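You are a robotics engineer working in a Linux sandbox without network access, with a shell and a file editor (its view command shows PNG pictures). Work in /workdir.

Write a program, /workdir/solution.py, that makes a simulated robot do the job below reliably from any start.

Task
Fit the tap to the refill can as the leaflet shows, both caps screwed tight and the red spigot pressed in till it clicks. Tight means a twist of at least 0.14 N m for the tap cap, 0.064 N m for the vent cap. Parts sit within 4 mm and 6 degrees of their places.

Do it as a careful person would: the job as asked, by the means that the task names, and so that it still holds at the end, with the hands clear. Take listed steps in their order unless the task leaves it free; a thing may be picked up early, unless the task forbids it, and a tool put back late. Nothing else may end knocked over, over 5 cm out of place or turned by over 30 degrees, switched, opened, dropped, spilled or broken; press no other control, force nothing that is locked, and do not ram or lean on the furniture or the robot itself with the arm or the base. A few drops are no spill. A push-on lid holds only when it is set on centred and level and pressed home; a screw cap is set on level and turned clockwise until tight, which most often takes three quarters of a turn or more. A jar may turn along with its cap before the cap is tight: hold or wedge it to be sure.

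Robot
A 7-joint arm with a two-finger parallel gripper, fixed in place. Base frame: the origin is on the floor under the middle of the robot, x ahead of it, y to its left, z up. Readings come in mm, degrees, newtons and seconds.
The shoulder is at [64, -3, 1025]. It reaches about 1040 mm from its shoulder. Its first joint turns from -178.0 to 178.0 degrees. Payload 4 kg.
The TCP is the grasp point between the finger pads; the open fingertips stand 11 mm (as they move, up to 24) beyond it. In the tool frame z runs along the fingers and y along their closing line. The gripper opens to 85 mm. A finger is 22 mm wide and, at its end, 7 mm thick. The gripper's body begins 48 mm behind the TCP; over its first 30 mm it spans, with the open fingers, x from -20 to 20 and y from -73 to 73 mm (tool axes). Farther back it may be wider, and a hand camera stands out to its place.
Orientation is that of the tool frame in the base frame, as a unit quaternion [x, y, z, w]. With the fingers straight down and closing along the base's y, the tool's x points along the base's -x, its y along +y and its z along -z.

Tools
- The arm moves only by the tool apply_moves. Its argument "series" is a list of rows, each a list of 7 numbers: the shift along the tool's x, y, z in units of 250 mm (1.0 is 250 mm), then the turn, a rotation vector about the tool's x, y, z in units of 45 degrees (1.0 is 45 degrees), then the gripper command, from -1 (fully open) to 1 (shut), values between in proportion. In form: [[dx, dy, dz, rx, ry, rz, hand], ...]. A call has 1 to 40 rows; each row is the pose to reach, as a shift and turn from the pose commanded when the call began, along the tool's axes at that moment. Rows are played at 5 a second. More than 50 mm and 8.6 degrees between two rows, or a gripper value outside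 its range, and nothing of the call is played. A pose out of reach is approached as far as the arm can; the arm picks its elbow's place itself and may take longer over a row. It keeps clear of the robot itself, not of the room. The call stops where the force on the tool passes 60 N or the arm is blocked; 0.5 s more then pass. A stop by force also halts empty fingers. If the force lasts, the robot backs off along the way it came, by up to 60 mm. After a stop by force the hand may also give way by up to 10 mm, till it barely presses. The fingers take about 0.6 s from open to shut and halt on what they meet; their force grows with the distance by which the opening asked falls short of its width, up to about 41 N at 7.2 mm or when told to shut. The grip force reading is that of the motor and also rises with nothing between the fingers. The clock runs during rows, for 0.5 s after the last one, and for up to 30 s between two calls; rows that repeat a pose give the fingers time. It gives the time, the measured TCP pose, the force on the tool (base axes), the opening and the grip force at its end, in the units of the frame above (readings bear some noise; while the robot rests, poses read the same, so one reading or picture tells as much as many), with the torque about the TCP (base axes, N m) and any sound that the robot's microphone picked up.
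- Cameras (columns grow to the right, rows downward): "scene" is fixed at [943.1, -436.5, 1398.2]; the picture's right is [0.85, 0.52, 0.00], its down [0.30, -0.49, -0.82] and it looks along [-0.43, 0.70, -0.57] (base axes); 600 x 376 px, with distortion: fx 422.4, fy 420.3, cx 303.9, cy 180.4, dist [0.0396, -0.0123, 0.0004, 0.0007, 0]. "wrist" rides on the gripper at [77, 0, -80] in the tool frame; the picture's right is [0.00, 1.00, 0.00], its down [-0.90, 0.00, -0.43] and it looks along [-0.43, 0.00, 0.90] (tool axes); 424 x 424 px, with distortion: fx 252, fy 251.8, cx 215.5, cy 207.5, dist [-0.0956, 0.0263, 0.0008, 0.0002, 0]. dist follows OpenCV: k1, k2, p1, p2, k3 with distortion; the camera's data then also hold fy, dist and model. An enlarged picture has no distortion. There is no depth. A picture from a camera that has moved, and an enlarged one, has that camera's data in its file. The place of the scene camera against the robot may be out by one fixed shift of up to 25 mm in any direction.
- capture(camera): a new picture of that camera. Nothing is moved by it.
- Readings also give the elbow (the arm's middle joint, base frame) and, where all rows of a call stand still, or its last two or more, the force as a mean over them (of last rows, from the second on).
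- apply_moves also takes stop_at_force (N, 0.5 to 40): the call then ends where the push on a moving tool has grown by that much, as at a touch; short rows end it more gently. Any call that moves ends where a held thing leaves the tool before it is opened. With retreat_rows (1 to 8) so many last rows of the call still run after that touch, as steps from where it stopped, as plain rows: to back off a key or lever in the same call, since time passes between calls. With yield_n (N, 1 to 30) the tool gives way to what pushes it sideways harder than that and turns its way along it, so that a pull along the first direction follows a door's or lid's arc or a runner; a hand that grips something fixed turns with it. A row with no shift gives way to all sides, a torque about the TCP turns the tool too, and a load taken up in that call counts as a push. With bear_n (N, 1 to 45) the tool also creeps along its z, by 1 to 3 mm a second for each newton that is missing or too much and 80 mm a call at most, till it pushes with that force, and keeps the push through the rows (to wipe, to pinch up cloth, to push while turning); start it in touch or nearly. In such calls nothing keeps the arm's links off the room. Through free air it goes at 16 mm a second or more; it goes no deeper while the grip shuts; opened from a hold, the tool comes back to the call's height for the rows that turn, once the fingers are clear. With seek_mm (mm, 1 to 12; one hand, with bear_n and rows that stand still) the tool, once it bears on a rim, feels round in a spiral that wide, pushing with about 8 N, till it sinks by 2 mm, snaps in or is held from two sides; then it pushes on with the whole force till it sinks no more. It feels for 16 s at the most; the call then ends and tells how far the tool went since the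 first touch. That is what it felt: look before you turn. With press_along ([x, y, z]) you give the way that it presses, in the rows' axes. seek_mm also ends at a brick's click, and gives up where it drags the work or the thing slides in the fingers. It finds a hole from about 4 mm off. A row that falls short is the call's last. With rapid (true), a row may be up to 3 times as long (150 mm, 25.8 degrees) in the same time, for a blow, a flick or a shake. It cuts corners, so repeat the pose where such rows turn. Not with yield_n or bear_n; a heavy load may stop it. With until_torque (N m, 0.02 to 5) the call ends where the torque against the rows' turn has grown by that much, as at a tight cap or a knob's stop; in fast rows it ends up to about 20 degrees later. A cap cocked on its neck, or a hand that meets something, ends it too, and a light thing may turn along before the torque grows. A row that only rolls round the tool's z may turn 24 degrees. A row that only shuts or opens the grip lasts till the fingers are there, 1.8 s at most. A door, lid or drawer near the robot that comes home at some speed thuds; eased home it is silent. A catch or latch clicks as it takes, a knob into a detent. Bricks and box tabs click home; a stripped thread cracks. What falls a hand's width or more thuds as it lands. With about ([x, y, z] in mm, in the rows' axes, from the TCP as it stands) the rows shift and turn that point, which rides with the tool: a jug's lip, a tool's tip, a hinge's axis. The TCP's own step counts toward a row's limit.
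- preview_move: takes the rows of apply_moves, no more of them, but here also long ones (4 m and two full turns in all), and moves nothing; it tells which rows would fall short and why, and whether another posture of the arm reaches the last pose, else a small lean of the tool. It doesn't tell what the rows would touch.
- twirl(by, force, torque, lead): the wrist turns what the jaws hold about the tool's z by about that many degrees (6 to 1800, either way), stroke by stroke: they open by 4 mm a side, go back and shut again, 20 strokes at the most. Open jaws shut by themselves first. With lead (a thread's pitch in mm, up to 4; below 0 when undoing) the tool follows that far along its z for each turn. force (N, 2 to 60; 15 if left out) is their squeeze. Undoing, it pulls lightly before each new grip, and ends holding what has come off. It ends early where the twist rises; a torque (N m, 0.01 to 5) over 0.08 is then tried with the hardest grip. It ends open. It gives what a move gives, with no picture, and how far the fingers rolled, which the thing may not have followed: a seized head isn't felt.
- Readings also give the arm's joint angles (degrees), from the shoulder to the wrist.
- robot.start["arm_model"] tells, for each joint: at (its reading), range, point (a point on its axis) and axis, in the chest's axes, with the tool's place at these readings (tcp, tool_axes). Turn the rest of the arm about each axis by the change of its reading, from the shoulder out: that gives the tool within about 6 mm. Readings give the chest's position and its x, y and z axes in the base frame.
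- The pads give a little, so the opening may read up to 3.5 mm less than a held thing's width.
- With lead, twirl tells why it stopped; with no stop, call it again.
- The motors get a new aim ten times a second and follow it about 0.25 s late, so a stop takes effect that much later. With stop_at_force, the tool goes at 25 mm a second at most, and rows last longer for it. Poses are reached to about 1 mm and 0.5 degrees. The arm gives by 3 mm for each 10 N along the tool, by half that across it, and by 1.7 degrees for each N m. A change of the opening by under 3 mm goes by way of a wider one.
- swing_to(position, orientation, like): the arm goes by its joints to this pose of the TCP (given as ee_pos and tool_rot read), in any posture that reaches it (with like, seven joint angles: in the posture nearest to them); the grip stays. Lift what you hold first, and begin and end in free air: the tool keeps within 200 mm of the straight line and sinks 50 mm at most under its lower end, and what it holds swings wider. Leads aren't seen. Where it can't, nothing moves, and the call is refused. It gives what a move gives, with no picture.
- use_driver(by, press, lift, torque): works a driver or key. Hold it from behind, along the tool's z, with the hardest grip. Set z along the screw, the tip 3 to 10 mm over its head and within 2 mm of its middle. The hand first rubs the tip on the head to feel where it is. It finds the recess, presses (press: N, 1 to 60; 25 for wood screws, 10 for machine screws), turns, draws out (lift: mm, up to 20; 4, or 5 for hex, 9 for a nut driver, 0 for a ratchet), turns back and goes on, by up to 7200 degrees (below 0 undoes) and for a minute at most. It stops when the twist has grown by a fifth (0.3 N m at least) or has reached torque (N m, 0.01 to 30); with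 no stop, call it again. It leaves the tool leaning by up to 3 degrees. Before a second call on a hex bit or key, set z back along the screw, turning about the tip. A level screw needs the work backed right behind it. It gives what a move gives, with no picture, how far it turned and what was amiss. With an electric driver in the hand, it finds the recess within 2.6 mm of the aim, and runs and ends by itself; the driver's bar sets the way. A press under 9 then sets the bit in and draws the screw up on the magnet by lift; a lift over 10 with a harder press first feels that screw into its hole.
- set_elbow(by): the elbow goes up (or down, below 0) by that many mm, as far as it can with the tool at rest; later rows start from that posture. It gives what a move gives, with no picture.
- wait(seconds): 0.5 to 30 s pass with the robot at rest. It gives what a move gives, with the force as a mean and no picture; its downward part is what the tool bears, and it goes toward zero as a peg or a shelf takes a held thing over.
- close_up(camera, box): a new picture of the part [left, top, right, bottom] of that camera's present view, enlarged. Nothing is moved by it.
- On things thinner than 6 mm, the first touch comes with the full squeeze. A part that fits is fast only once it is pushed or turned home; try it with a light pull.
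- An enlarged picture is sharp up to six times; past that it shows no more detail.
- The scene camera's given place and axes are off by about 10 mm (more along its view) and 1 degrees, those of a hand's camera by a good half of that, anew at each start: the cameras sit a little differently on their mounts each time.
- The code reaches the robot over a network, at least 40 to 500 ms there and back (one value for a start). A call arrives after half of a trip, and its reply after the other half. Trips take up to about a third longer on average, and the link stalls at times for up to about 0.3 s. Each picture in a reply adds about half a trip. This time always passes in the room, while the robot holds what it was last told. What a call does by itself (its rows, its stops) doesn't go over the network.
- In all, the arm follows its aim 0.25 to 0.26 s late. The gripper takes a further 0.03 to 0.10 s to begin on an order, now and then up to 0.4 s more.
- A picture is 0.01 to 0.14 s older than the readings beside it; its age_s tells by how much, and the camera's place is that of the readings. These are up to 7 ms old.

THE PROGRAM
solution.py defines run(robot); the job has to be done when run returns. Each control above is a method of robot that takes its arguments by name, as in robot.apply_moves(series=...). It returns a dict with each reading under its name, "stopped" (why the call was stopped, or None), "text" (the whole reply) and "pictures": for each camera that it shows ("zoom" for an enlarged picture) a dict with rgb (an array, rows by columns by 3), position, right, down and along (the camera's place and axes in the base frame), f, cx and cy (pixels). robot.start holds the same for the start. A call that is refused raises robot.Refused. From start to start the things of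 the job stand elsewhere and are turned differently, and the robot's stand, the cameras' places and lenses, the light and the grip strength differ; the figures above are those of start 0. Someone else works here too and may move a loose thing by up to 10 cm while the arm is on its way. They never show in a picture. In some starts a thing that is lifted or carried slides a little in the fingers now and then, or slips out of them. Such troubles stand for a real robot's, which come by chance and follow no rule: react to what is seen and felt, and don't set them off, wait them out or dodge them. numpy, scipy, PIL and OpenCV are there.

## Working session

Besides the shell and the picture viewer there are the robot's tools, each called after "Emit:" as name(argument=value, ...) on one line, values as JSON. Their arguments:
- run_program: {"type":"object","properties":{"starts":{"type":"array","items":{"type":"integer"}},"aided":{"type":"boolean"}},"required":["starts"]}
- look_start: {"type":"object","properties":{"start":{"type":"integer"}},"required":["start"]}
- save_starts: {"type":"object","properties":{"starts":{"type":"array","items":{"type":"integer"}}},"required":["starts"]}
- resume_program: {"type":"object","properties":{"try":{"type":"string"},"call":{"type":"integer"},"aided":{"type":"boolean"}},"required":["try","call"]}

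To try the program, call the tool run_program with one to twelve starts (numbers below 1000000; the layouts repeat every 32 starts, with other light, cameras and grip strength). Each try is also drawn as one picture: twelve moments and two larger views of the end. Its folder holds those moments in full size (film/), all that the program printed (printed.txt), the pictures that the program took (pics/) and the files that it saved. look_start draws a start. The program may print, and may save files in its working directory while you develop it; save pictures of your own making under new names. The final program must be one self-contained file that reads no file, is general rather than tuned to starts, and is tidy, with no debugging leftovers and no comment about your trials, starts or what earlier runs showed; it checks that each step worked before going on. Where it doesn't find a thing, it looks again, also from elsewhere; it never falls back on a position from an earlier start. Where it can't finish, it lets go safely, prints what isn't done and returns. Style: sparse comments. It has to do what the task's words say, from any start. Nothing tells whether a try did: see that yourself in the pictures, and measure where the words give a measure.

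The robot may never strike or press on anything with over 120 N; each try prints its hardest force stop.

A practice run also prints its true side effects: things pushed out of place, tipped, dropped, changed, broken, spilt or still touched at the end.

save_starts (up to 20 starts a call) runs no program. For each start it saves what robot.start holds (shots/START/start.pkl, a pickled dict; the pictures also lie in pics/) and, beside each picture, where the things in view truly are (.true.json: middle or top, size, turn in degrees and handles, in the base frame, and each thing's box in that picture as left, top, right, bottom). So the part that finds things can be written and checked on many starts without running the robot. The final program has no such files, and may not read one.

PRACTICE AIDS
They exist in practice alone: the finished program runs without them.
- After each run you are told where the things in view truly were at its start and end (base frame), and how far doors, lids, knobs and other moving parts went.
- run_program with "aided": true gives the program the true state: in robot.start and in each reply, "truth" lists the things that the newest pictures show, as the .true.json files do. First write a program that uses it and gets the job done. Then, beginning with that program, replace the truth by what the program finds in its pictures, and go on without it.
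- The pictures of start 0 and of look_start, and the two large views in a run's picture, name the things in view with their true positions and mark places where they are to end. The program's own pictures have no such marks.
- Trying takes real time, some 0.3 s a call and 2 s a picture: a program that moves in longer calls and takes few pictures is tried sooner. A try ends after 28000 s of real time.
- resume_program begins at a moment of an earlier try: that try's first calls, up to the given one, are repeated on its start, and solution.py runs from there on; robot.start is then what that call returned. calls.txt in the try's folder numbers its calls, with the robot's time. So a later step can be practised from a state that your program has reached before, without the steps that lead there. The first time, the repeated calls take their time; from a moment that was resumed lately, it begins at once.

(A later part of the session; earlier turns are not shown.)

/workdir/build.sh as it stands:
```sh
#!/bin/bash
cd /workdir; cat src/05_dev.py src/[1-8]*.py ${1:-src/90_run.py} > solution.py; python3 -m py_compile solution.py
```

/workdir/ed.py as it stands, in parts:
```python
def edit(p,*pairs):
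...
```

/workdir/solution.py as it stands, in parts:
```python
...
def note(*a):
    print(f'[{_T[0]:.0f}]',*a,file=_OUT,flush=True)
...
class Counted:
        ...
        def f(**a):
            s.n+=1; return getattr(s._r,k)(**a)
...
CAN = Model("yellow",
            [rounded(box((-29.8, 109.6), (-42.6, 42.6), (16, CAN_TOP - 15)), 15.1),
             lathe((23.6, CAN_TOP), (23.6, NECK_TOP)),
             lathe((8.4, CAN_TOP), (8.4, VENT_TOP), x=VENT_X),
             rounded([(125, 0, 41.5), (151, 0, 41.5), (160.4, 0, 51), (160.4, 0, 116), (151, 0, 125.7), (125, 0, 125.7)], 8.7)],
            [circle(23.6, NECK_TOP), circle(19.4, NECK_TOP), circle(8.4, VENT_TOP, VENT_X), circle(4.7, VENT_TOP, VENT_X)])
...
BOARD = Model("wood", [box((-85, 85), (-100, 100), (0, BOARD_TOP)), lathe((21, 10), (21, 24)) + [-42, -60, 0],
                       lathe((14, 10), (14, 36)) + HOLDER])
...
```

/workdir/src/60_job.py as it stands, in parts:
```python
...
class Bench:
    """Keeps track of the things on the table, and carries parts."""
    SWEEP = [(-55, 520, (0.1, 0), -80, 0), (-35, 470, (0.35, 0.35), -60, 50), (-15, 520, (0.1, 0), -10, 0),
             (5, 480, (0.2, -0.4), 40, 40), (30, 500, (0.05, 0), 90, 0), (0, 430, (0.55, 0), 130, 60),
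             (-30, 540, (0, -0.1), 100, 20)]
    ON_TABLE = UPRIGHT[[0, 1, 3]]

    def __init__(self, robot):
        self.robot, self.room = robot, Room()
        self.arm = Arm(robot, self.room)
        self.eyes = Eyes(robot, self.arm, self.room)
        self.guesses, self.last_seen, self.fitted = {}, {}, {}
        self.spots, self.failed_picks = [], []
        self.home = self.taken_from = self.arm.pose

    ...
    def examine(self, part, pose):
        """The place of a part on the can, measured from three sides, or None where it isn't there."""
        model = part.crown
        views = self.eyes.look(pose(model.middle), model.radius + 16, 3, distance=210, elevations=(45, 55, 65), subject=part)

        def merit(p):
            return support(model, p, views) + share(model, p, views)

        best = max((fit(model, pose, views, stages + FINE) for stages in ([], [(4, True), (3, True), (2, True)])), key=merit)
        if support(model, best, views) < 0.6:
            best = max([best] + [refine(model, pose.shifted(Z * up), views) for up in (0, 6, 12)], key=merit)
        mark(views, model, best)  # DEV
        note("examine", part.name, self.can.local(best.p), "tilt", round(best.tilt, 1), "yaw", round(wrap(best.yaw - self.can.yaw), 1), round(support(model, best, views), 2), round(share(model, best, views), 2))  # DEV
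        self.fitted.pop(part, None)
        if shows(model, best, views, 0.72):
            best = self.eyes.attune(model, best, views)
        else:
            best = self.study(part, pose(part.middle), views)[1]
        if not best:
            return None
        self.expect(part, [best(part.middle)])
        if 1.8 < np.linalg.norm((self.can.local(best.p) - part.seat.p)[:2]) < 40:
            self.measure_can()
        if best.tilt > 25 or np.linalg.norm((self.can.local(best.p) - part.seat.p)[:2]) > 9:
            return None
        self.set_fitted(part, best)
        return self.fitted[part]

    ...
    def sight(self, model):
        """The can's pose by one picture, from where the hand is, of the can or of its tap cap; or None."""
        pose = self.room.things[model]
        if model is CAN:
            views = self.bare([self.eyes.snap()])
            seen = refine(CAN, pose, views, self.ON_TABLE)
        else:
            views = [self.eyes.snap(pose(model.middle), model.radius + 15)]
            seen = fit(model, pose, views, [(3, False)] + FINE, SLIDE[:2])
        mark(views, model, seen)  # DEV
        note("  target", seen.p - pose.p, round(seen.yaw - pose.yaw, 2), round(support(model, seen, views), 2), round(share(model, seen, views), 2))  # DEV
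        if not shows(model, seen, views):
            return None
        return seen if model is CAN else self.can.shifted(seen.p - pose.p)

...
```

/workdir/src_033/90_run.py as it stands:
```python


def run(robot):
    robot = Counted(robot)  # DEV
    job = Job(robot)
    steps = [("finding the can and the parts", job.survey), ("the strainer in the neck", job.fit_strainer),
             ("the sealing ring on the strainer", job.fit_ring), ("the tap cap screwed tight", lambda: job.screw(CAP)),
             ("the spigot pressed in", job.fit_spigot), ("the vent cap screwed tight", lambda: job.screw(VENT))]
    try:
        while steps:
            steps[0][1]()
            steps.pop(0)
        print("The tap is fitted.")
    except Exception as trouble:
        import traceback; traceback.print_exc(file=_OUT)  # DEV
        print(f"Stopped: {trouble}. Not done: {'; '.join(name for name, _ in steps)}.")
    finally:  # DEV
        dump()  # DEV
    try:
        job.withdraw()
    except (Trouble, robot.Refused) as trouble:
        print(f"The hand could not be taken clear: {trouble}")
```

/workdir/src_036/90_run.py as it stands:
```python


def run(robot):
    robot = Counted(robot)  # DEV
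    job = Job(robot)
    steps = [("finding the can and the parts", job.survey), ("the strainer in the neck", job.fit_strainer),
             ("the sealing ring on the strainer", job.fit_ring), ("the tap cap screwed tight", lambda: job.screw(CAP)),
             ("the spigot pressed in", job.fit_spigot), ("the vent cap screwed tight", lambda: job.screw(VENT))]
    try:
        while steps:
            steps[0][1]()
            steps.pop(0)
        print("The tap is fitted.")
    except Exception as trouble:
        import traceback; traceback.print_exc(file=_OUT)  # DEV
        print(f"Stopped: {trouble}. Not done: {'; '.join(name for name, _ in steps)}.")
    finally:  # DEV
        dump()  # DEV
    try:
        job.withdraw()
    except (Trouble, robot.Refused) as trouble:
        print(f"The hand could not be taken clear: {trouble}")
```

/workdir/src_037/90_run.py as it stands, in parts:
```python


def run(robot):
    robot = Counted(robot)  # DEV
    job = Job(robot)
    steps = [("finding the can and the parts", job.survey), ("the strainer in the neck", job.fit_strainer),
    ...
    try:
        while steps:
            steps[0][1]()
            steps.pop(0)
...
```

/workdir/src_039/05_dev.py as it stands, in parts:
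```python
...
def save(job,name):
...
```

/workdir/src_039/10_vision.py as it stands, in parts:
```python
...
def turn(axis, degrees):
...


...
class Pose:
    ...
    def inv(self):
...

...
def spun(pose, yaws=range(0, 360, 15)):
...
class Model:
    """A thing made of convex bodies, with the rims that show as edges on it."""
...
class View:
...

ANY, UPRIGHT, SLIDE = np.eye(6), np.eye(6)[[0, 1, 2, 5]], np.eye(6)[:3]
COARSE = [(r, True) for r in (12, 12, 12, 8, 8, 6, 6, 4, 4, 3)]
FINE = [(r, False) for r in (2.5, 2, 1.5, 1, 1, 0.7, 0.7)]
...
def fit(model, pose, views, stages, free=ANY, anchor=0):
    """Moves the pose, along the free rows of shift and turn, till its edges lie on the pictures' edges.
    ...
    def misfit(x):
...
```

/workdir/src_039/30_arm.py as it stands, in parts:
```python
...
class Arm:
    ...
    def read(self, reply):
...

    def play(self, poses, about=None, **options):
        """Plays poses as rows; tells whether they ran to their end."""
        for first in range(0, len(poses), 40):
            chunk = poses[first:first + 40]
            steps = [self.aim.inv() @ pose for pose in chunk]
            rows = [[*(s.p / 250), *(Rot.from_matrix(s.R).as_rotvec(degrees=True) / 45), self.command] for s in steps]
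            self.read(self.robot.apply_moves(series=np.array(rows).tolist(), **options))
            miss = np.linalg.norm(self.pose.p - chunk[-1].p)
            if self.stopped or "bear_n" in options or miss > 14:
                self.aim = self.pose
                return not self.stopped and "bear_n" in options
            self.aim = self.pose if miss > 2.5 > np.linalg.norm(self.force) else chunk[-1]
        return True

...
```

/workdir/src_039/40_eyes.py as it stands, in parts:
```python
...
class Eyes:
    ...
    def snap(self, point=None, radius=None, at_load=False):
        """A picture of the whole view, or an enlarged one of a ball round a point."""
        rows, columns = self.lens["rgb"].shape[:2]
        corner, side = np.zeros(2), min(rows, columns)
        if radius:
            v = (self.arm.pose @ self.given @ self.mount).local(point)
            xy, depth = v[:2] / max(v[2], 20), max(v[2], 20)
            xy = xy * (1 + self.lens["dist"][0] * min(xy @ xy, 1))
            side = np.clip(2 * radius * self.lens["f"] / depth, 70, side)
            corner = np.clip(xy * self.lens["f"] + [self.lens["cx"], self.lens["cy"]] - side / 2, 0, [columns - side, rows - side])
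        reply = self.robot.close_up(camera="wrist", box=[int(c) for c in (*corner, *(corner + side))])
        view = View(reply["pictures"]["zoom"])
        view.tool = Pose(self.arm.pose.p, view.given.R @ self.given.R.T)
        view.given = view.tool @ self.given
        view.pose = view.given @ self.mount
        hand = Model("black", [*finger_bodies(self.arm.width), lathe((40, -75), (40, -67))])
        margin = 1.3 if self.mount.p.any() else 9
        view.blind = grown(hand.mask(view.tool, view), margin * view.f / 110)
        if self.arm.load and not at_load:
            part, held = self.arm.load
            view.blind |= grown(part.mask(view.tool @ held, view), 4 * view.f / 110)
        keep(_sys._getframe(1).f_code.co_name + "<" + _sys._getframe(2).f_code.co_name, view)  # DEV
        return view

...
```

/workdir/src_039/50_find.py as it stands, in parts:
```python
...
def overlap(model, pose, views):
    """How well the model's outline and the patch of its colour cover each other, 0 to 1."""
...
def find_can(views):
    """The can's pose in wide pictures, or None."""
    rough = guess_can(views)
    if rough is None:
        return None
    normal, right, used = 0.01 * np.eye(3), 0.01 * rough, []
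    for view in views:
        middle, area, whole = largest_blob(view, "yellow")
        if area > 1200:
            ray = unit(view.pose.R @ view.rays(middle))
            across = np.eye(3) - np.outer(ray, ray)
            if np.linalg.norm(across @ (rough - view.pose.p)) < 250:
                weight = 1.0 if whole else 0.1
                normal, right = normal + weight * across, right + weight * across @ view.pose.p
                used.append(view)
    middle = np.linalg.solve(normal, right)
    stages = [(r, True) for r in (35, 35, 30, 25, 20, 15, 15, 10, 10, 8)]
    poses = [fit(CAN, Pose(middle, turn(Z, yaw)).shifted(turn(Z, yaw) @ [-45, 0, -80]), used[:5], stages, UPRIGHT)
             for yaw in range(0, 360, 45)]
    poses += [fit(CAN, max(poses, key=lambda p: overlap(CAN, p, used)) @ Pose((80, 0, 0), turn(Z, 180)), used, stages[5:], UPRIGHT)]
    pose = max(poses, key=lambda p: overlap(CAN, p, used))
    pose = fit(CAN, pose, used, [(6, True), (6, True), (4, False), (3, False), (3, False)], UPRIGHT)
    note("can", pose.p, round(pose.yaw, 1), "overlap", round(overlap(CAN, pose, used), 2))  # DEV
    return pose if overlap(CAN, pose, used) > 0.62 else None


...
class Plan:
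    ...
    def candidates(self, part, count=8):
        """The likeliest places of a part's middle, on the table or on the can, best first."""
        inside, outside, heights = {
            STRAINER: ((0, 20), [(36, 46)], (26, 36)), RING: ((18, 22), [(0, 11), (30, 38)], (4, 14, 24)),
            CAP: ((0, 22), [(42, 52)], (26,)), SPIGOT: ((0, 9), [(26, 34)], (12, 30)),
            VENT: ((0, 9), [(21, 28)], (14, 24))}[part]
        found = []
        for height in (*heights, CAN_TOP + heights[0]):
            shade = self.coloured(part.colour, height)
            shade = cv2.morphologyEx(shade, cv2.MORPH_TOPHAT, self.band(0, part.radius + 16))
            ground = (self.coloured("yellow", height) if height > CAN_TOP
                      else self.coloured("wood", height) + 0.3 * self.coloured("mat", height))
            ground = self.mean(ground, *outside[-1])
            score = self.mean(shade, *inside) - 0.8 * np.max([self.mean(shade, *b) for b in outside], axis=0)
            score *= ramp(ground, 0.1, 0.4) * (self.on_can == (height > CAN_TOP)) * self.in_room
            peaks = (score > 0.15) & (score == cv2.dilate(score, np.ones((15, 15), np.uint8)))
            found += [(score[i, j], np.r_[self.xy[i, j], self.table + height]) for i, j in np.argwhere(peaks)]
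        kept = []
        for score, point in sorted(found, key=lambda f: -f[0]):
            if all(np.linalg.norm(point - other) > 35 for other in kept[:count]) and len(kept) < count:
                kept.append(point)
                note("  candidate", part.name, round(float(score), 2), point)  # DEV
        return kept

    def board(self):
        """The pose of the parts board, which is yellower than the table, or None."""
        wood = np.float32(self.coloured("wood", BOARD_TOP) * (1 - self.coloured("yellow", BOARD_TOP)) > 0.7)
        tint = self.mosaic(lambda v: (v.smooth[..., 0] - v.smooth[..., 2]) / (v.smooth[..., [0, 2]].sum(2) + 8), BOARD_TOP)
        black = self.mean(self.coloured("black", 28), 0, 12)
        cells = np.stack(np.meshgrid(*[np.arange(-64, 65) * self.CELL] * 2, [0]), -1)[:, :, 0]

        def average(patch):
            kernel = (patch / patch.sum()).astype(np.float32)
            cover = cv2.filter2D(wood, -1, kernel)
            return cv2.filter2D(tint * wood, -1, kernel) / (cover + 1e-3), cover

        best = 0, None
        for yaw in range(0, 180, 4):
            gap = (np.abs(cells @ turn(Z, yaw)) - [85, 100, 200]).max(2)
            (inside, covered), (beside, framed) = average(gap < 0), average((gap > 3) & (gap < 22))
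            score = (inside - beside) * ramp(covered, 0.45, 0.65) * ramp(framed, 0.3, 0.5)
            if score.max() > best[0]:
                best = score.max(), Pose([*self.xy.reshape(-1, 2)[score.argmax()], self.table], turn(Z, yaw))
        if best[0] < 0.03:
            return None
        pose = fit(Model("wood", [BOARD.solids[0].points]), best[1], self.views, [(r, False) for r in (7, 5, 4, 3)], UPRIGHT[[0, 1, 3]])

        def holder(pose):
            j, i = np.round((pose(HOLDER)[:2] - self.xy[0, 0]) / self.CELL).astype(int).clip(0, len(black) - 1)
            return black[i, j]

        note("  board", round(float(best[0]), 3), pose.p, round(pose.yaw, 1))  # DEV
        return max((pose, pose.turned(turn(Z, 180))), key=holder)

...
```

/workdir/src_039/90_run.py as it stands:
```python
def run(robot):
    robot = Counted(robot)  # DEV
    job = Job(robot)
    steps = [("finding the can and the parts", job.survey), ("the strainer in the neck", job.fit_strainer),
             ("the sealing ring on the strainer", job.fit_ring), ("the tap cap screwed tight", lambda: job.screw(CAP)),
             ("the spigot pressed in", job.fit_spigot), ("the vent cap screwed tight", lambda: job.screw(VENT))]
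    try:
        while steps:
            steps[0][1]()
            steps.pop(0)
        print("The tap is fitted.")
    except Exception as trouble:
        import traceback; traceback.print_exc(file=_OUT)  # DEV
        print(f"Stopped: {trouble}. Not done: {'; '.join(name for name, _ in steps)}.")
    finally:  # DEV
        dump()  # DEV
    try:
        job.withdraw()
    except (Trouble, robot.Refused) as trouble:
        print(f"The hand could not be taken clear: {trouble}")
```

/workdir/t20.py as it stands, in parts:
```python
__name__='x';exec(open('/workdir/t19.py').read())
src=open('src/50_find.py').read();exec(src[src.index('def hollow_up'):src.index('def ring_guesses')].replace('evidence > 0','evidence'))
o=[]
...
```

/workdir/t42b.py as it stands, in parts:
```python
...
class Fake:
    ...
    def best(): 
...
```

```bash
cd /workdir && cat > t52.py <<'E'
import glob,re
for d in sorted(glob.glob('runs/0[234]*_start*')):
    if int(d[5:8])<29: continue
    try: L=open(d+'/notes.txt').read().split('\n')
    except: continue
    i0=[i for i,l in enumerate(L) if 'pick tap cap' in l]
    i1=[i for i,l in enumerate(L) if 'examine tap cap' in l]
    if not i0 or not i1: continue
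    seg=L[i0[-1]:i1[-1]+1]
    R=[re.search(r'rolled (-?\d+) of (\d+) \[(.*?)\] yaw (-?\d+) T (\S+) \[(.*?)\] (\S+)',l) for l in seg];S=[('STOP' in l) for l,r in zip(seg,R) if r];R=[r for r in R if r]
    if not R: continue
    y0=(int(R[0][4])+int(R[0][1])+180)%360-180
    g=[l for l in seg if 'gripped' in l][0].split()[3]
    stops=[int(r[4]) for r,s in zip(R,S) if s]
    low=[l for l in seg if 'lowered' in l][-1];low=re.search(r'\[([^\]]*)\] (\S+) \[',low[6:])
    ex=re.search(r'\[([^\]]*)\] tilt \S+ yaw (\S+)',seg[-1][6:])
    ring=[l for l in L if 'examine sealing' in l][-1];ring=re.search(r'\[([^\]]*)\] tilt (\S+)',ring[6:])
    tt=[(float(r[5]),round(float(r[3].split()[2]))) for r in R if r[2]=='3']
    print(d[5:],'F',g,'set',y0,'stop@',[720+y0-s for s in stops],'end@',round(720+y0-float(ex[2])),'z',ex[1].split()[2],'ring',ring[1].split()[2],'low',low[1].split()[2],' '.join('%.2f/%d'%t for t in tt[:8]))
E
python3 t52.py
```

```text
029_start70 F 32.0 set 36 stop@ [748] end@ 752 z 152.69 ring 169.48 low 0.06 0.41/153 0.54/153
029_start71 F 23.7 set 36 stop@ [748] end@ 750 z 152.92 ring 168.91 low -2.19 0.48/152 0.30/151 0.19/149 0.23/148 0.08/146 0.64/151
029_start73 F 24.6 set 40 stop@ [748] end@ 751 z 152.95 ring 168.9 low -1.01 0.60/152
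029_start75 F 31.9 set 37 stop@ [748] end@ 751 z 152.45 ring 169.04 low 3.37 0.61/152
029_start76 F 23.8 set 35 stop@ [734] end@ 735 z 153.05 ring 169.33 low 0.05 0.55/152 0.47/150
029_start77 F 22.6 set 36 stop@ [751] end@ 750 z 153.12 ring 168.81 low -0.05 0.32/151 0.39/149 0.40/147
032_start104 F 43.0 set 21 stop@ [733] end@ 731 z 152.52 ring 169.05 low -0.55 0.26/153 0.07/152 0.01/151 0.22/150 0.56/150 0.44/153
032_start64 F 29.3 set 36 stop@ [778] end@ 788 z 152.18 ring 167.78 low -0.81 0.49/152 0.57/151
032_start67 F 42.0 set 36 stop@ [709, 734] end@ 734 z 151.87 ring 167.95 low 0.48 0.01/153 0.03/153 -0.09/153 0.00/153 0.34/153 0.75/153
032_start68 F 40.0 set 36 stop@ [749] end@ 752 z 153.04 ring 169.59 low -0.6 0.17/152 0.25/152 0.84/151
032_start79 F 34.5 set 35 stop@ [747] end@ 750 z 153.12 ring 168.93 low 3.87 0.46/153 0.56/153
033_start64 F 32.9 set 26 stop@ [755] end@ 766 z 152.34 ring 169.03 low 3.47 0.14/153 0.25/153 0.31/152 0.61/152
033_start65 F 24.2 set 27 stop@ [748] end@ 752 z 152.93 ring 169.27 low -0.15 0.42/153 0.53/152
033_start66 F 33.8 set 27 stop@ [748] end@ 752 z 152.59 ring 168.72 low -1.34 0.22/151 0.61/151
033_start72 F 21.0 set 31 stop@ [749, 749] end@ 752 z 152.62 ring 169.11 low -1.03 0.39/152 0.31/148 0.12/145 0.13/142 0.34/152 0.32/150 0.18/147 0.15/146
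033_start79 F 30.2 set 27 stop@ [746] end@ 747 z 152.87 ring 169. low -0.7 0.20/154 0.18/154 0.63/154
034_start103 F 34.8 set 27 stop@ [762] end@ 769 z 152.02 ring 168.57 low -0.26 0.13/152 0.09/150 -0.08/149 -0.13/148 0.27/147 0.35/147 0.51/147
034_start105 F 23.6 set 34 stop@ [747] end@ 752 z 151.95 ring 169.01 low -0.67 0.53/152 0.64/151
034_start110 F 28.9 set 28 stop@ [751] end@ 753 z 152.97 ring 169.36 low -0.47 0.33/152 0.74/152
034_start96 F 17.9 set 31 stop@ [758, 762] end@ 766 z 152.4 ring 169. low -0.36 0.14/152 0.14/151 0.27/151 0.26/150 0.28/149 0.19/147 0.27/146 0.24/144
034_start98 F 25.1 set 28 stop@ [748] end@ 753 z 152.84 ring 169.38 low -0.43 0.23/152 0.40/152 0.51/152
036_start100 F 34.7 set 28 stop@ [752] end@ 752 z 152.45 ring 169.4 low -0.57 0.58/152
036_start101 F 41.6 set 27 stop@ [748] end@ 753 z 152.71 ring 168.96 low -0.44 0.34/153 0.54/152 0.89/152
036_start107 F 30.2 set 28 stop@ [762] end@ 760 z 152.12 ring 168.89 low -0.31 0.47/152 0.62/151
036_start108 F 22.1 set 26 stop@ [746] end@ 751 z 152.53 ring 169.15 low -1.04 0.65/151
036_start97 F 18.3 set 27 stop@ [749] end@ 752 z 152.65 ring 168.41 low -0.08 0.41/153 0.66/153
036_start99 F 34.6 set 28 stop@ [731] end@ 736 z 152.69 ring 168.87 low -0.76 0.23/152 0.44/152 0.83/152
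037_start106 F 17.8 set 34 stop@ [750] end@ 752 z 152.62 ring 169.25 low -0.02 0.54/152 0.54/151
037_start109 F 38.7 set 32 stop@ [748] end@ 752 z 152.28 ring 168.73 low -0.4 0.34/151 0.34/151 0.49/150 1.04/150
037_start111 F 30.0 set 33 stop@ [749] end@ 752 z 152.75 ring 168.67 low -0.21 0.17/153 0.08/151 -0.03/150 -0.01/148 0.39/147 0.62/147
037_start134 F 29.3 set 36 stop@ [751] end@ 754 z 152.98 ring 169.2 low 2.05 0.22/152 0.65/152
037_start135 F 27.2 set 43 stop@ [759] end@ 768 z 152.29 ring 168.58 low -0.21 0.21/152 0.20/151 0.11/150 0.17/148 0.07/152 0.23/152 0.37/151 0.45/151
037_start136 F 34.6 set 33 stop@ [751] end@ 752 z 152.33 ring 169.25 low -0.97 0.24/152 0.13/151 0.53/152 0.66/152
038_start129 F 37.0 set 35 stop@ [749] end@ 752 z 152.73 ring 169.04 low -0.17 0.67/152
038_start132 F 26.6 set 33 stop@ [755] end@ 769 z 152.15 ring 169.06 low 0.42 0.20/151 0.22/150 0.31/150 0.52/150 0.64/150
038_start133 F 33.8 set 32 stop@ [746] end@ 752 z 152.83 ring 169.23 low -0.37 0.27/151 0.61/151
038_start139 F 42.8 set 32 stop@ [748] end@ 752 z 152.8 ring 169. low -0.06 0.55/152 0.59/152
038_start140 F 21.7 set 63 stop@ [735] end@ 750 z 151.98 ring 168.97 low 9.13 0.12/151 0.13/151 0.23/151 0.14/149 0.20/148 0.14/146 0.11/144 -0.03/142
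039_start129 F 22.6 set 33 stop@ [748] end@ 752 z 152.65 ring 169.11 low -0.57 0.65/152
039_start130 F 28.6 set 32 stop@ [753] end@ 756 z 152.41 ring 169.24 low 7.86 0.73/151
039_start131 F 24.0 set 32 stop@ [754] end@ 756 z 152.34 ring 168.44 low -0.96 0.58/152
039_start133 F 33.4 set 32 stop@ [751] end@ 752 z 152.86 ring 169.18 low -0.6 0.46/151 0.47/151
039_start139 F 42.4 set 32 stop@ [749] end@ 752 z 152.79 ring 168.5 low 0.3 0.37/153 0.53/153
040_start16 F 34.9 set 33 stop@ [748] end@ 752 z 152.11 ring 168.81 low -0.14 0.40/153 0.36/152
040_start17 F 36.4 set 31 stop@ [748] end@ 751 z 152.59 ring 169.1 low -0.67 0.37/152 0.74/151
040_start18 F 35.6 set 33 stop@ [753] end@ 768 z 152.71 ring 169.6 low -0.62 0.15/151 0.20/151 0.22/151 0.38/151 0.45/151
040_start19 F 29.7 set 32 stop@ [747] end@ 750 z 152.5 ring 168.78 low -0.77 0.56/152
040_start20 F 30.9 set 32 stop@ [749] end@ 752 z 152.45 ring 168.61 low -1.23 0.31/151 0.32/151 0.78/151
040_start21 F 26.1 set 33 stop@ [733] end@ 739 z 152.85 ring 169.09 low -1.55 -0.01/152 0.32/151 0.31/150 0.24/148 -0.07/146 0.05/145 0.56/144 0.78/144
```

```bash
cd /workdir && awk '$1>=128 && $1<=166' runs/040_start16/trace.txt | cut -c1-230; grep -c untangle runs/03[6-9]*/notes.txt runs/040*/notes.txt | grep -v ":0"
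```

```text
129.0 play<grip<centre_on_neck p [467.9, 500.6, 925.3] yaw -53.7 lean 0.1 F [-0.52, -0.3, 0.26] T [-0.14, 0.1, -0.03] w 47.3 13.2 q [44, 54, -21, 45, 17, 83, 68]  
130.4 play<grip<centre_on_neck p [467.9, 500.6, 925.3] yaw -53.7 lean 0.1 F [0.13, -0.03, -0.2] T [-0.01, 0.0, 0.01] w 62.0 0.0 q [44, 54, -21, 45, 17, 83, 68]  
131.4 play<line<centre_on_neck p [468.3, 500.7, 950.5] yaw -53.7 lean 0.2 F [0.2, 1.0, -0.5] T [-0.01, 0.0, 0.0] w 62.0 0.1 q [44, 54, -21, 42, 17, 87, 68]  
133.9 play<follow<travel p [460.6, 481.1, 1040.2] yaw -57.6 lean 16.0 F [-0.45, -0.12, 0.55] T [0.01, -0.01, 0.0] w 62.0 0.1 q [54, 47, -14, 39, 26, 96, 62]  
137.6 play<follow<travel p [514.9, 420.4, 1003.3] yaw -92.8 lean 30.4 F [0.24, -0.01, 0.33] T [0.03, -0.04, -0.01] w 62.0 0.0 q [23, 58, -27, 30, -7, 101, 51]  
142.9 play<follow<travel p [426.0, 382.6, 947.1] yaw -131.5 lean 54.5 F [0.0, -0.19, -0.08] T [0.02, 0.0, 0.02] w 62.0 0.1 q [-22, 53, -74, 124, -54, -11, 94]  
148.2 follow<travel<look p [425.9, 382.6, 947.2] yaw -131.5 lean 54.4 F [0.2, 0.1, 0.6] T [-0.01, -0.02, -0.01] w 62.0 0.1 q [-13, 38, -53, 124, 62, -13, -29]  {'out of reach, approached as far as the arm can': 'row 1'}
154.0 play<follow<untangle p [471.5, 432.1, 1180.8] yaw -43.7 lean 55.4 F [-0.03, -0.21, 0.52] T [0.01, -0.01, 0.02] w 62.0 0.0 q [-13, 34, -96, 99, 80, 48, 30]  
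156.8 follow<untangle<travel p [471.4, 432.5, 1180.3] yaw -43.7 lean 55.4 F [-0.4, -0.4, 0.4] T [0.05, 0.01, -0.02] w 62.0 0.2 q [4, 10, -49, 100, 28, 20, 66]  {'out of reach, approached as far as the arm can': 'row 1'}
159.7 untangle<travel<look p [471.3, 430.6, 1179.9] yaw -43.7 lean 55.5 F [-0.7, 0.5, 0.3] T [0.03, -0.02, -0.01] w 62.0 0.2 q [44, 5, -2, 101, 0, 18, 90]  
165.2 play<follow<travel p [601.3, 112.5, 917.7] yaw 172.3 lean 7.7 F [0.14, -0.38, -0.05] T [-0.01, 0.03, 0.01] w 62.0 0.1 q [31, 46, 36, 67, -20, 79, -6]  
runs/038_start131/notes.txt:3
runs/039_start137/notes.txt:3
runs/040_start16/notes.txt:3
```

```bash
cd /workdir && sed -n 1,94p src/10_vision.py; echo ......; sed -n 330,400p src/10_vision.py
```

```text
"""Fits the tap to the refill can: strainer, sealing ring, tap cap, spigot, vent cap."""
import collections
import contextlib
import functools
import itertools

import cv2
import numpy as np
from scipy.linalg import block_diag
from scipy.ndimage import maximum_filter1d
from scipy.optimize import least_squares
from scipy.spatial import ConvexHull, cKDTree
from scipy.spatial.transform import Rotation as Rot

X, Y, Z = np.eye(3)


class Trouble(Exception):
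    """A step that cannot be finished."""


# ---------------------------------------------------------------- geometry

def unit(v):
    return v / np.linalg.norm(v)


def turn(axis, degrees):
    return Rot.from_rotvec(unit(axis) * degrees, degrees=True).as_matrix()


def angle(a, b):
    return np.degrees(np.arctan2(np.linalg.norm(np.cross(a, b)), a @ b))


def heading(v):
    return np.degrees(np.arctan2(v[1], v[0]))


def wrap(degrees, period=360):
    return (degrees + period / 2) % period - period / 2


def shortest_turn(a, b):
    axis = np.cross(a, b)
    if np.linalg.norm(axis) < 1e-8:
        axis = np.cross(a, X if abs(a[0]) < 0.9 else Y)
    return turn(axis, angle(a, b))


class Pose:
    def __init__(self, p=(0, 0, 0), R=np.eye(3)):
        self.p, self.R = np.array(p, float), np.array(R, float)

    def __call__(self, points):
        return np.asarray(points, float) @ self.R.T + self.p

    def __matmul__(self, other):
        return Pose(self(other.p), self.R @ other.R)

    def local(self, points):
        return (np.asarray(points, float) - self.p) @ self.R

    def inv(self):
        return Pose(-self.p @ self.R, self.R.T)

    def shifted(self, by):
        return Pose(self.p + by, self.R)

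    def turned(self, R, about=None):
        about = self.p if about is None else about
        return Pose(about + R @ (self.p - about), R @ self.R)

    @property
    def axis(self):
        return self.R[:, 2]

    @property
    def tilt(self):
        return angle(self.axis, Z)

    @property
    def yaw(self):
        return heading(shortest_turn(self.axis, Z) @ self.R[:, 0])


def turn_between(a, b):
    return np.degrees(np.arccos(np.clip((np.trace(a.R @ b.R.T) - 1) / 2, -1, 1)))


def between(a, b, step, swing=7.0):
    """Poses from a to b, at most that many mm and degrees apart."""
    shift, twist = b.p - a.p, Rot.from_matrix(b.R @ a.R.T).as_rotvec(degrees=True)
    n = int(max(1, np.ceil(np.linalg.norm(shift) / step), np.ceil(np.linalg.norm(twist) / swing)))
......

def fit(model, pose, views, stages, free=ANY, anchor=0):
    """Moves the pose, along the free rows of shift and turn, till its edges lie on the pictures' edges.

    The anchor holds it back, with the weight of so many edge samples.
    """
    moved = np.zeros(len(free))
    for reach, by_colour in stages:
        rows = misses(model, pose, views, reach, by_colour)
        if not len(rows):
            break
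        step, _ = robust_step(rows, free, reach, (0.15 + anchor) * np.eye(len(free)), anchor * moved)
        moved += step
        pose = stepped(model, pose, step @ free)
    return pose


def support(model, pose, views, inner=False):
    """The share of the model's silhouette, or of all its edges, that the pictures bear out, 0 to 1."""
    hits = []
    for view in views:
        m = match(model, pose, view, 1.2, False)
        if m:
            near = np.abs(m["miss"]) < max(0.45, 1.0 / m["scale"])
            hits.append((near * ramp(m["strength"], 0, 0.4))[m["outer"] | inner])
    hits = np.concatenate(hits) if hits else []
    return float(np.mean(hits)) if len(hits) >= 10 else 0.0


def calibrate(views):
    """From features seen in several pictures: the hand camera's place against its given one, and their points."""
    sift = cv2.SIFT_create(contrastThreshold=0.02, enable_precise_upscale=True)
    features = [sift.detectAndCompute(cv2.cvtColor(v.rgb, cv2.COLOR_RGB2GRAY), (~v.blind).astype(np.uint8))
                for v in views]
    pairs = []
    for i, j in itertools.combinations(range(len(views)), 2):
        (ka, da), (kb, db) = features[i], features[j]
        if len(ka) > 1 and len(kb) > 1:
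            pairs += [(i, j, *views[i].rays(ka[m.queryIdx].pt), *views[j].rays(kb[m.trainIdx].pt))
                      for m, second in cv2.BFMatcher().knnMatch(da, db, k=2) if m.distance < 0.7 * second.distance]
    if len(pairs) < 200:
        return None, None
    pairs = np.array(pairs)
    i, j, a, b = pairs[:, 0].astype(int), pairs[:, 1].astype(int), pairs[:, 2:5], pairs[:, 5:]
    axes, eyes = np.array([v.given.R for v in views]), np.array([v.given.p for v in views])
    f = np.array([v.f for v in views])

    def sights(x):
        R, eye = axes @ nudge(x).R, eyes + axes @ x[:3]
        return R, eye[i], eye[j] - eye[i], np.einsum("nij,nj->ni", R[i], a), np.einsum("nij,nj->ni", R[j], b)

    def misfit(x):
        R, _, base, ra, rb = sights(x)
        la = np.einsum("nji,nj->ni", R[i], np.cross(base, rb))[:, :2] / f[i, None]
        lb = np.einsum("nji,nj->ni", R[j], np.cross(base, ra))[:, :2] / f[j, None]
        return (ra * np.cross(base, rb)).sum(1) / np.sqrt((la ** 2 + lb ** 2).sum(1) + 1e-9)

    x = np.zeros(6)
    for width in (3, 1, 0.3):
        result = least_squares(misfit, x, loss="cauchy", f_scale=width)
        x = result.x
    good = np.abs(misfit(x)) < 1
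    note("CAL", len(good), good.sum(), x.round(2), (np.sqrt(np.diag(np.linalg.inv(result.jac.T @ result.jac))) * misfit(x)[good].std()).round(2))  # DEV
    if good.sum() < 150:
        return None, None
    _, eye, base, ra, rb = sights(x)
    across = np.cross(ra, rb)
    depth = (np.cross(base, rb) * across).sum(1) / ((across ** 2).sum(1) + 1e-9)
    good &= (depth > 0) & (np.linalg.norm(across, axis=1) > 0.15)
    return nudge(x), (eye + ra * depth[:, None])[good]
```

```bash
cd /workdir && python3 - <<'E'
exec(open('/workdir/ed.py').read())
edit('10_vision.py',("""        result = least_squares(misfit, x, loss="cauchy", f_scale=width)
        x = result.x
""","""        x = least_squares(misfit, x, loss="cauchy", f_scale=width).x
"""),(""", (np.sqrt(np.diag(np.linalg.inv(result.jac.T @ result.jac))) * misfit(x)[good].std()).round(2))  # DEV""",""")  # DEV"""))
edit('50_find.py',("""        for score, point in sorted(found, key=lambda f: -f[0]):
            if all(np.linalg.norm(point - other) > 35 for other in kept[:count]) and len(kept) < count:
                kept.append(point)
                note("  candidate", part.name, round(float(score), 2), point)  # DEV
""","""        for _, point in sorted(found, key=lambda pair: -pair[0]):
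            if len(kept) < count and all(np.linalg.norm(point - other) > 35 for other in kept):
                kept.append(point)
                note("  candidate", part.name, round(float(_), 2), point)  # DEV
"""))
edit('60_job.py',("""        best = max((fit(model, pose, views, stages + FINE) for stages in ([], [(4, True), (3, True), (2, True)])), key=merit)
""","""        best = max((fit(model, start, views, stages + FINE) for stages in ([], [(4, True), (3, True), (2, True)])
                    for start in spun(pose, (0, -15, 15) if part.period else (0,))), key=merit)
"""))
edit('90_run.py',("    except (Trouble, robot.Refused) as trouble:\n        print(f\"The hand","    except Exception as trouble:\n        print(f\"The hand"))
E
cat > final.sh <<'E'
#!/bin/sh
# builds the stripped solution.py
cat src/[1-9]*.py | grep -v '# DEV$' > solution.py
python3 lint.py solution.py
E
chmod +x final.sh
cat > lint.py <<'E'
import ast,sys,builtins,symtable,re,collections
src=open(sys.argv[1]).read();tree=ast.parse(src);compile(src,'s','exec')
top=symtable.symtable(src,'s','exec');defined={s.get_name() for s in top.get_symbols() if s.is_assigned() or s.is_imported() or s.is_namespace()}|set(dir(builtins))
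def walk(t):
    for s in t.get_symbols():
        if s.is_global() and s.is_referenced() and s.get_name() not in defined: print('UNDEFINED',t.get_name(),s.get_name())
    for c in t.get_children(): walk(c)
walk(top)
loads=collections.Counter([n.id for n in ast.walk(tree) if isinstance(n,ast.Name) and isinstance(n.ctx,ast.Load)]+[n.attr for n in ast.walk(tree) if isinstance(n,ast.Attribute) and isinstance(n.ctx,ast.Load)])
for n in ast.walk(tree):
    if isinstance(n,(ast.FunctionDef,ast.ClassDef)) and not loads[n.name] and not n.name.startswith('__') and n.name!='run': print('unused def',n.name)
    if isinstance(n,ast.Attribute) and isinstance(n.ctx,ast.Store) and not loads[n.attr]: print('unused attr',n.attr,n.lineno)
    if isinstance(n,ast.FunctionDef):
        L={m.id for m in ast.walk(n) if isinstance(m,ast.Name) and isinstance(m.ctx,ast.Load)}
        S={m.id for m in ast.walk(n) if isinstance(m,ast.Name) and isinstance(m.ctx,ast.Store)}|{a.arg for a in n.args.args}
        if S-L-{'_','self'}: print('unused local',n.name,S-L-{'_','self'})
for s in top.get_symbols():
    if (s.is_assigned() or s.is_imported()) and not loads[s.get_name()] and s.get_name()!='run': print('unused global',s.get_name())
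lines=src.split('\n');print(len(lines),'lines; longest',max(map(len,lines)),'; over 130:',[i+1 for i,l in enumerate(lines) if len(l)>130])
print('suspect:',[(i+1,l.strip()[:60]) for i,l in enumerate(lines) if re.search(r'DEV|open\(|pickle|truth|note\(|trace\(|mark\(',l)])
E
./final.sh; grep -n "#" solution.py | cut -c1-170
```

```text
UNDEFINED top pairs
unused local play {'about'}
2116 lines; longest 136 ; over 130: [937, 1031, 1166]
suspect: [(88, 'return np.degrees(np.arccos(np.clip((np.trace(a.R @ b.R.T) -')]
22:# ---------------------------------------------------------------- geometry
200:# ---------------------------------------------------------------- pictures
400:# ---------------------------------------------------------------- the hand, in the tool frame
402:SPARE = 14  # the fingers open by this much more than a part is wide
475:# ---------------------------------------------------------------- the things, in mm, each standing on its origin
543:# The can's origin is under its big neck, x runs to its handle, and the label faces -y.
582:# The leaflet's x runs along its foot and y up its slope; the wedge takes in its stand.
588:# ---------------------------------------------------------------- the arm
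870:# ---------------------------------------------------------------- looking
991:# ---------------------------------------------------------------- finding things
1285:# ---------------------------------------------------------------- finding and handling the parts
1526:                # A slanting wing rolls up flat between the pads.
1815:# ---------------------------------------------------------------- the job
2044:        # The cap is set on turned back by what its thread takes, so that it ends as the leaflet shows.
2071:            # With its wing well across, it is left standing loosely in the bore and taken anew.
```

```bash
cd /workdir && sed -n '937p;1031p;1166p' solution.py; python3 - <<'E'
exec(open('/workdir/ed.py').read())
edit('30_arm.py',("def play(self, poses, about=None, **options):","def play(self, poses, **options):"))
edit('40_eyes.py',("""            corner = np.clip(xy * self.lens["f"] + [self.lens["cx"], self.lens["cy"]] - side / 2, 0, [columns - side, rows - side])
""","""            middle = xy * self.lens["f"] + [self.lens["cx"], self.lens["cy"]]
            corner = np.clip(middle - side / 2, 0, [columns - side, rows - side])
"""))
edit('50_find.py',("""    poses += [fit(CAN, max(poses, key=lambda p: overlap(CAN, p, used)) @ Pose((80, 0, 0), turn(Z, 180)), used, stages[5:], UPRIGHT)]
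""","""    end_for_end = max(poses, key=lambda p: overlap(CAN, p, used)) @ Pose((80, 0, 0), turn(Z, 180))
    poses.append(fit(CAN, end_for_end, used, stages[5:], UPRIGHT))
"""),("""        pose = fit(Model("wood", [BOARD.solids[0].points]), best[1], self.views, [(r, False) for r in (7, 5, 4, 3)], UPRIGHT[[0, 1, 3]])
""","""        pose = fit(Model("wood", [BOARD.solids[0].points]), best[1], self.views, [(r, False) for r in (7, 5, 4, 3)], ON_TABLE)
"""))
edit('10_vision.py',("ANY, UPRIGHT, SLIDE = np.eye(6), np.eye(6)[[0, 1, 2, 5]], np.eye(6)[:3]\n","ANY = np.eye(6)\nUPRIGHT, ON_TABLE, SLIDE = ANY[[0, 1, 2, 5]], ANY[[0, 1, 5]], ANY[:3]\n"))
edit('60_job.py',("    ON_TABLE = UPRIGHT[[0, 1, 3]]\n",""),("self.ON_TABLE","ON_TABLE"))
E
grep -n "about=" src/*.py; ./final.sh; rm -rf src_041; cp -r src src_041; cp solution.py final_041.py
```

```text
            corner = np.clip(xy * self.lens["f"] + [self.lens["cx"], self.lens["cy"]] - side / 2, 0, [columns - side, rows - side])
    poses += [fit(CAN, max(poses, key=lambda p: overlap(CAN, p, used)) @ Pose((80, 0, 0), turn(Z, 180)), used, stages[5:], UPRIGHT)]
        pose = fit(Model("wood", [BOARD.solids[0].points]), best[1], self.views, [(r, False) for r in (7, 5, 4, 3)], UPRIGHT[[0, 1, 3]])
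src/10_vision.py:70:    def turned(self, R, about=None):
UNDEFINED top pairs
2118 lines; longest 130 ; over 130: []
suspect: [(88, 'return np.degrees(np.arccos(np.clip((np.trace(a.R @ b.R.T) -')]
```

Emit:
run_program(starts=[22,23,24,25,26,27])

```text
start 22: the program ran to its end; ended at 837 s after 391 calls; force stops 0; side effects: none; picture: runs/041_start22/film.png
truly, at the start (base frame, mm): refill can middle [464.0, 360.0, 823.0], turned 54.0 degrees; strainer cup middle [555.0, 267.0, 761.0], turned -126.0 degrees; sealing ring middle [614.0, 15.0, 764.0], turned -39.0 degrees; tap cap middle [463.0, 163.0, 765.0], turned -18.0 degrees; tap spigot middle [646.0, 180.0, 761.0], turned -46.0 degrees; vent cap middle [514.0, 57.0, 748.0], turned -16.0 degrees; tap parts board middle [684.0, 35.0, 758.0], turned -39.0 degrees
truly, at the end (base frame, mm): refill can middle [464.0, 359.0, 823.0], turned 54.0 degrees; tap cap middle [429.0, 304.0, 918.0], turned 56.0 degrees; tap spigot middle [426.0, 306.0, 941.0], turned 55.0 degrees; vent cap middle [481.0, 383.0, 896.0], turned 45.0 degrees; tap parts board middle [684.0, 35.0, 758.0], turned -39.0 degrees
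The tap is fitted.

start 23: the program ran to its end; ended at 900 s after 370 calls; force stops 0; side effects: none; picture: runs/041_start23/film.png
truly, at the start (base frame, mm): refill can middle [400.0, 526.0, 823.0], turned -173.0 degrees; strainer cup middle [564.0, 631.0, 761.0], turned -54.0 degrees; sealing ring middle [571.0, 263.0, 764.0], turned -43.0 degrees; tap cap middle [451.0, 343.0, 765.0], turned 146.0 degrees; tap spigot middle [561.0, 382.0, 761.0], turned -83.0 degrees; vent cap middle [769.0, 234.0, 748.0], turned 63.0 degrees
truly, at the end (base frame, mm): refill can middle [326.0, 518.0, 823.0], turned -174.0 degrees; tap cap middle [391.0, 529.0, 918.0], turned 179.0 degrees; tap spigot middle [391.0, 525.0, 941.0], turned 0.0 degrees; vent cap middle [296.0, 515.0, 896.0], turned 9.0 degrees
The tap is fitted.

start 24: the program ran to its end; ended at 760 s after 360 calls; force stops 0; side effects: none; picture: runs/041_start24/film.png
truly, at the start (base frame, mm): refill can middle [340.0, 561.0, 823.0], turned -67.0 degrees; strainer cup middle [690.0, 288.0, 771.0], turned -27.0 degrees; sealing ring middle [608.0, 213.0, 764.0], turned -44.0 degrees; tap cap middle [536.0, 458.0, 765.0], turned -165.0 degrees; tap spigot middle [762.0, 143.0, 761.0], turned -130.0 degrees; vent cap middle [564.0, 350.0, 748.0], turned 6.0 degrees
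truly, at the end (base frame, mm): refill can middle [340.0, 564.0, 823.0], turned -74.0 degrees; tap cap middle [319.0, 627.0, 918.0], turned -88.0 degrees; tap spigot middle [323.0, 627.0, 941.0], turned -87.0 degrees; vent cap middle [349.0, 536.0, 896.0], turned -88.0 degrees
The tap is fitted.

start 25: the program ran to its end; ended at 795 s after 368 calls; force stops 0; side effects: none; picture: runs/041_start25/film.png
truly, at the start (base frame, mm): refill can middle [339.0, 502.0, 823.0], turned -42.0 degrees; strainer cup middle [776.0, 64.0, 761.0], turned -22.0 degrees; sealing ring middle [603.0, 168.0, 764.0], turned -45.0 degrees; tap cap middle [537.0, 338.0, 765.0], turned 58.0 degrees; tap spigot middle [499.0, 198.0, 761.0], turned 149.0 degrees; vent cap middle [546.0, 228.0, 748.0], turned 15.0 degrees; soap bar middle [67.0, 605.0, 751.0], turned -41.0 degrees
truly, at the end (base frame, mm): refill can middle [337.0, 499.0, 823.0], turned -48.0 degrees; tap cap middle [290.0, 545.0, 918.0], turned -48.0 degrees; tap spigot middle [293.0, 547.0, 941.0], turned 132.0 degrees; vent cap middle [357.0, 477.0, 896.0], turned -41.0 degrees; soap bar middle [67.0, 605.0, 751.0], turned -41.0 degrees
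The tap is fitted.

start 26: the program ran to its end; ended at 815 s after 390 calls; force stops 0; side effects: none; picture: runs/041_start26/film.png
truly, at the start (base frame, mm): refill can middle [464.0, 438.0, 823.0], turned 144.0 degrees; strainer cup middle [572.0, 226.0, 761.0], turned -1.0 degrees; sealing ring middle [674.0, 168.0, 764.0], turned -45.0 degrees; tap cap middle [790.0, 265.0, 775.0], turned -128.0 degrees; tap spigot middle [689.0, 356.0, 761.0], turned -4.0 degrees; vent cap middle [593.0, 156.0, 748.0], turned -122.0 degrees
truly, at the end (base frame, mm): refill can middle [465.0, 438.0, 823.0], turned 144.0 degrees; tap cap middle [520.0, 402.0, 918.0], turned 145.0 degrees; tap spigot middle [518.0, 399.0, 941.0], turned -35.0 degrees; vent cap middle [441.0, 455.0, 896.0], turned 176.0 degrees
The tap is fitted.

start 27: the program ran to its end; ended at 467 s after 152 calls; force stops 0; side effects: none; picture: runs/041_start27/film.png
truly, at the start (base frame, mm): refill can middle [341.0, 567.0, 823.0], turned 179.0 degrees; strainer cup middle [698.0, 59.0, 761.0], turned 20.0 degrees; sealing ring middle [603.0, 238.0, 764.0], turned -45.0 degrees; tap cap middle [454.0, 373.0, 765.0], turned 78.0 degrees; tap spigot middle [796.0, 184.0, 752.0], turned 44.0 degrees; vent cap middle [533.0, 420.0, 748.0], turned -85.0 degrees
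truly, at the end (base frame, mm): refill can middle [341.0, 567.0, 823.0], turned 179.0 degrees; strainer cup middle [698.0, 59.0, 761.0], turned 20.0 degrees; sealing ring middle [603.0, 238.0, 764.0], turned -45.0 degrees; tap cap middle [454.0, 373.0, 765.0], turned 78.0 degrees; tap spigot middle [796.0, 184.0, 752.0], turned 44.0 degrees; vent cap middle [533.0, 420.0, 748.0], turned -85.0 degrees
Stopped: the strainer could not be brought to the can. Not done: the strainer in the neck; the sealing ring on the strainer; the tap cap screwed tight; the spigot pressed in; the vent cap screwed tight.
```

View /workdir/runs/041_start27/film.png

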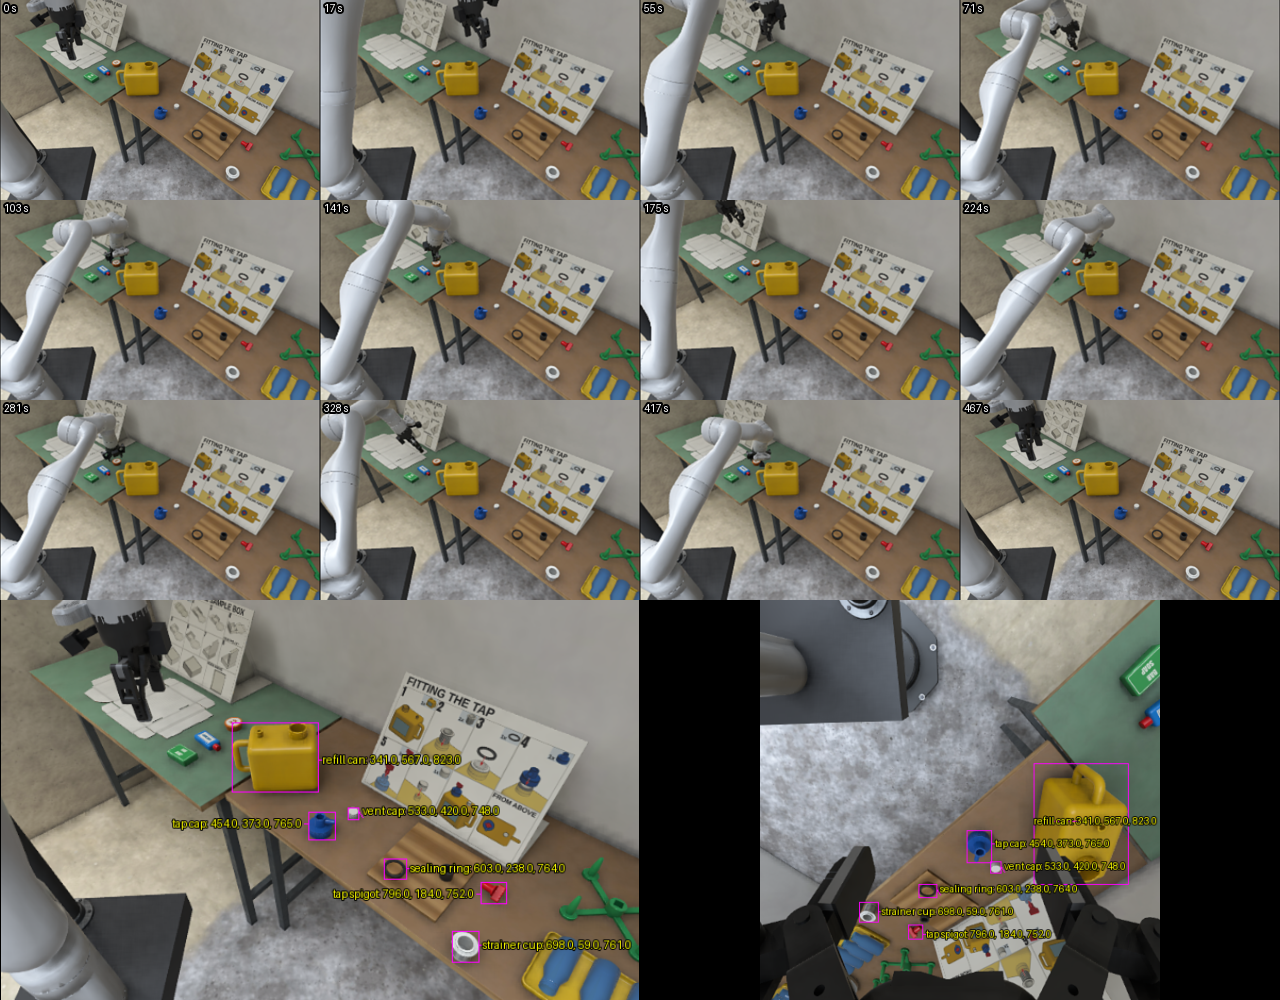

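```bash
cd /workdir; ls runs/041_start27 runs/041_start27/pics | head -30; sed -n 30,75p runs/041_start27/calls.txt | cut -c1-200; ./build.sh
```

```text
runs/041_start27:
calls.txt
film
film.png
pics
printed.txt
solution.py

runs/041_start27/pics:
000_scene.json
000_scene.png
000_wrist.json
000_wrist.png
004_zoom.json
004_zoom.png
006_zoom.json
006_zoom.png
009_zoom.json
009_zoom.png
011_zoom.json
011_zoom.png
014_zoom.json
014_zoom.png
016_zoom.json
016_zoom.png
019_zoom.json
019_zoom.png
022_zoom.json
022_zoom.png
024_zoom.json
30 104.2 s apply_moves
31 104.3 s close_up
32 106.9 s apply_moves
33 107.0 s close_up
34 113.1 s apply_moves
35 113.2 s close_up
36 118.0 s apply_moves
37 118.1 s close_up
38 132.0 s apply_moves
39 132.8 s apply_moves
40 133.6 s apply_moves
41 133.8 s close_up
42 136.6 s apply_moves
43 136.7 s close_up
44 140.7 s apply_moves
45 140.8 s close_up
46 144.7 s apply_moves
47 144.8 s close_up
48 165.2 s apply_moves
49 166.0 s apply_moves
50 166.8 s apply_moves
51 166.9 s close_up
52 168.8 s apply_moves
53 170.2 s apply_moves
54 171.4 s apply_moves
55 175.0 s apply_moves
56 175.2 s close_up
57 178.6 s apply_moves
58 178.7 s close_up
59 182.8 s apply_moves
60 182.9 s close_up
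61 186.4 s apply_moves
62 186.5 s close_up
63 190.4 s apply_moves
64 190.6 s close_up
65 193.2 s apply_moves
66 193.3 s close_up
67 210.1 s apply_moves
68 210.9 s apply_moves
69 211.1 s close_up
70 213.2 s apply_moves
71 214.7 s apply_moves
72 216.1 s apply_moves
73 217.5 s apply_moves
74 219.7 s apply_moves
75 219.8 s close_up
```

```bash
cd /workdir && python3 - <<'E'
from PIL import Image,ImageDraw
import glob
fs=sorted(glob.glob('runs/041_start27/pics/*_zoom.png'))[:24]
M=Image.new('RGB',(6*212,4*212))
for k,f in enumerate(fs):
    im=Image.open(f).resize((212,212));ImageDraw.Draw(im).text((2,2),f[-12:-9],fill='magenta');M.paste(im,(k%6*212,k//6*212))
M.save('v/m.png')
E
```

```text
(no output)
```

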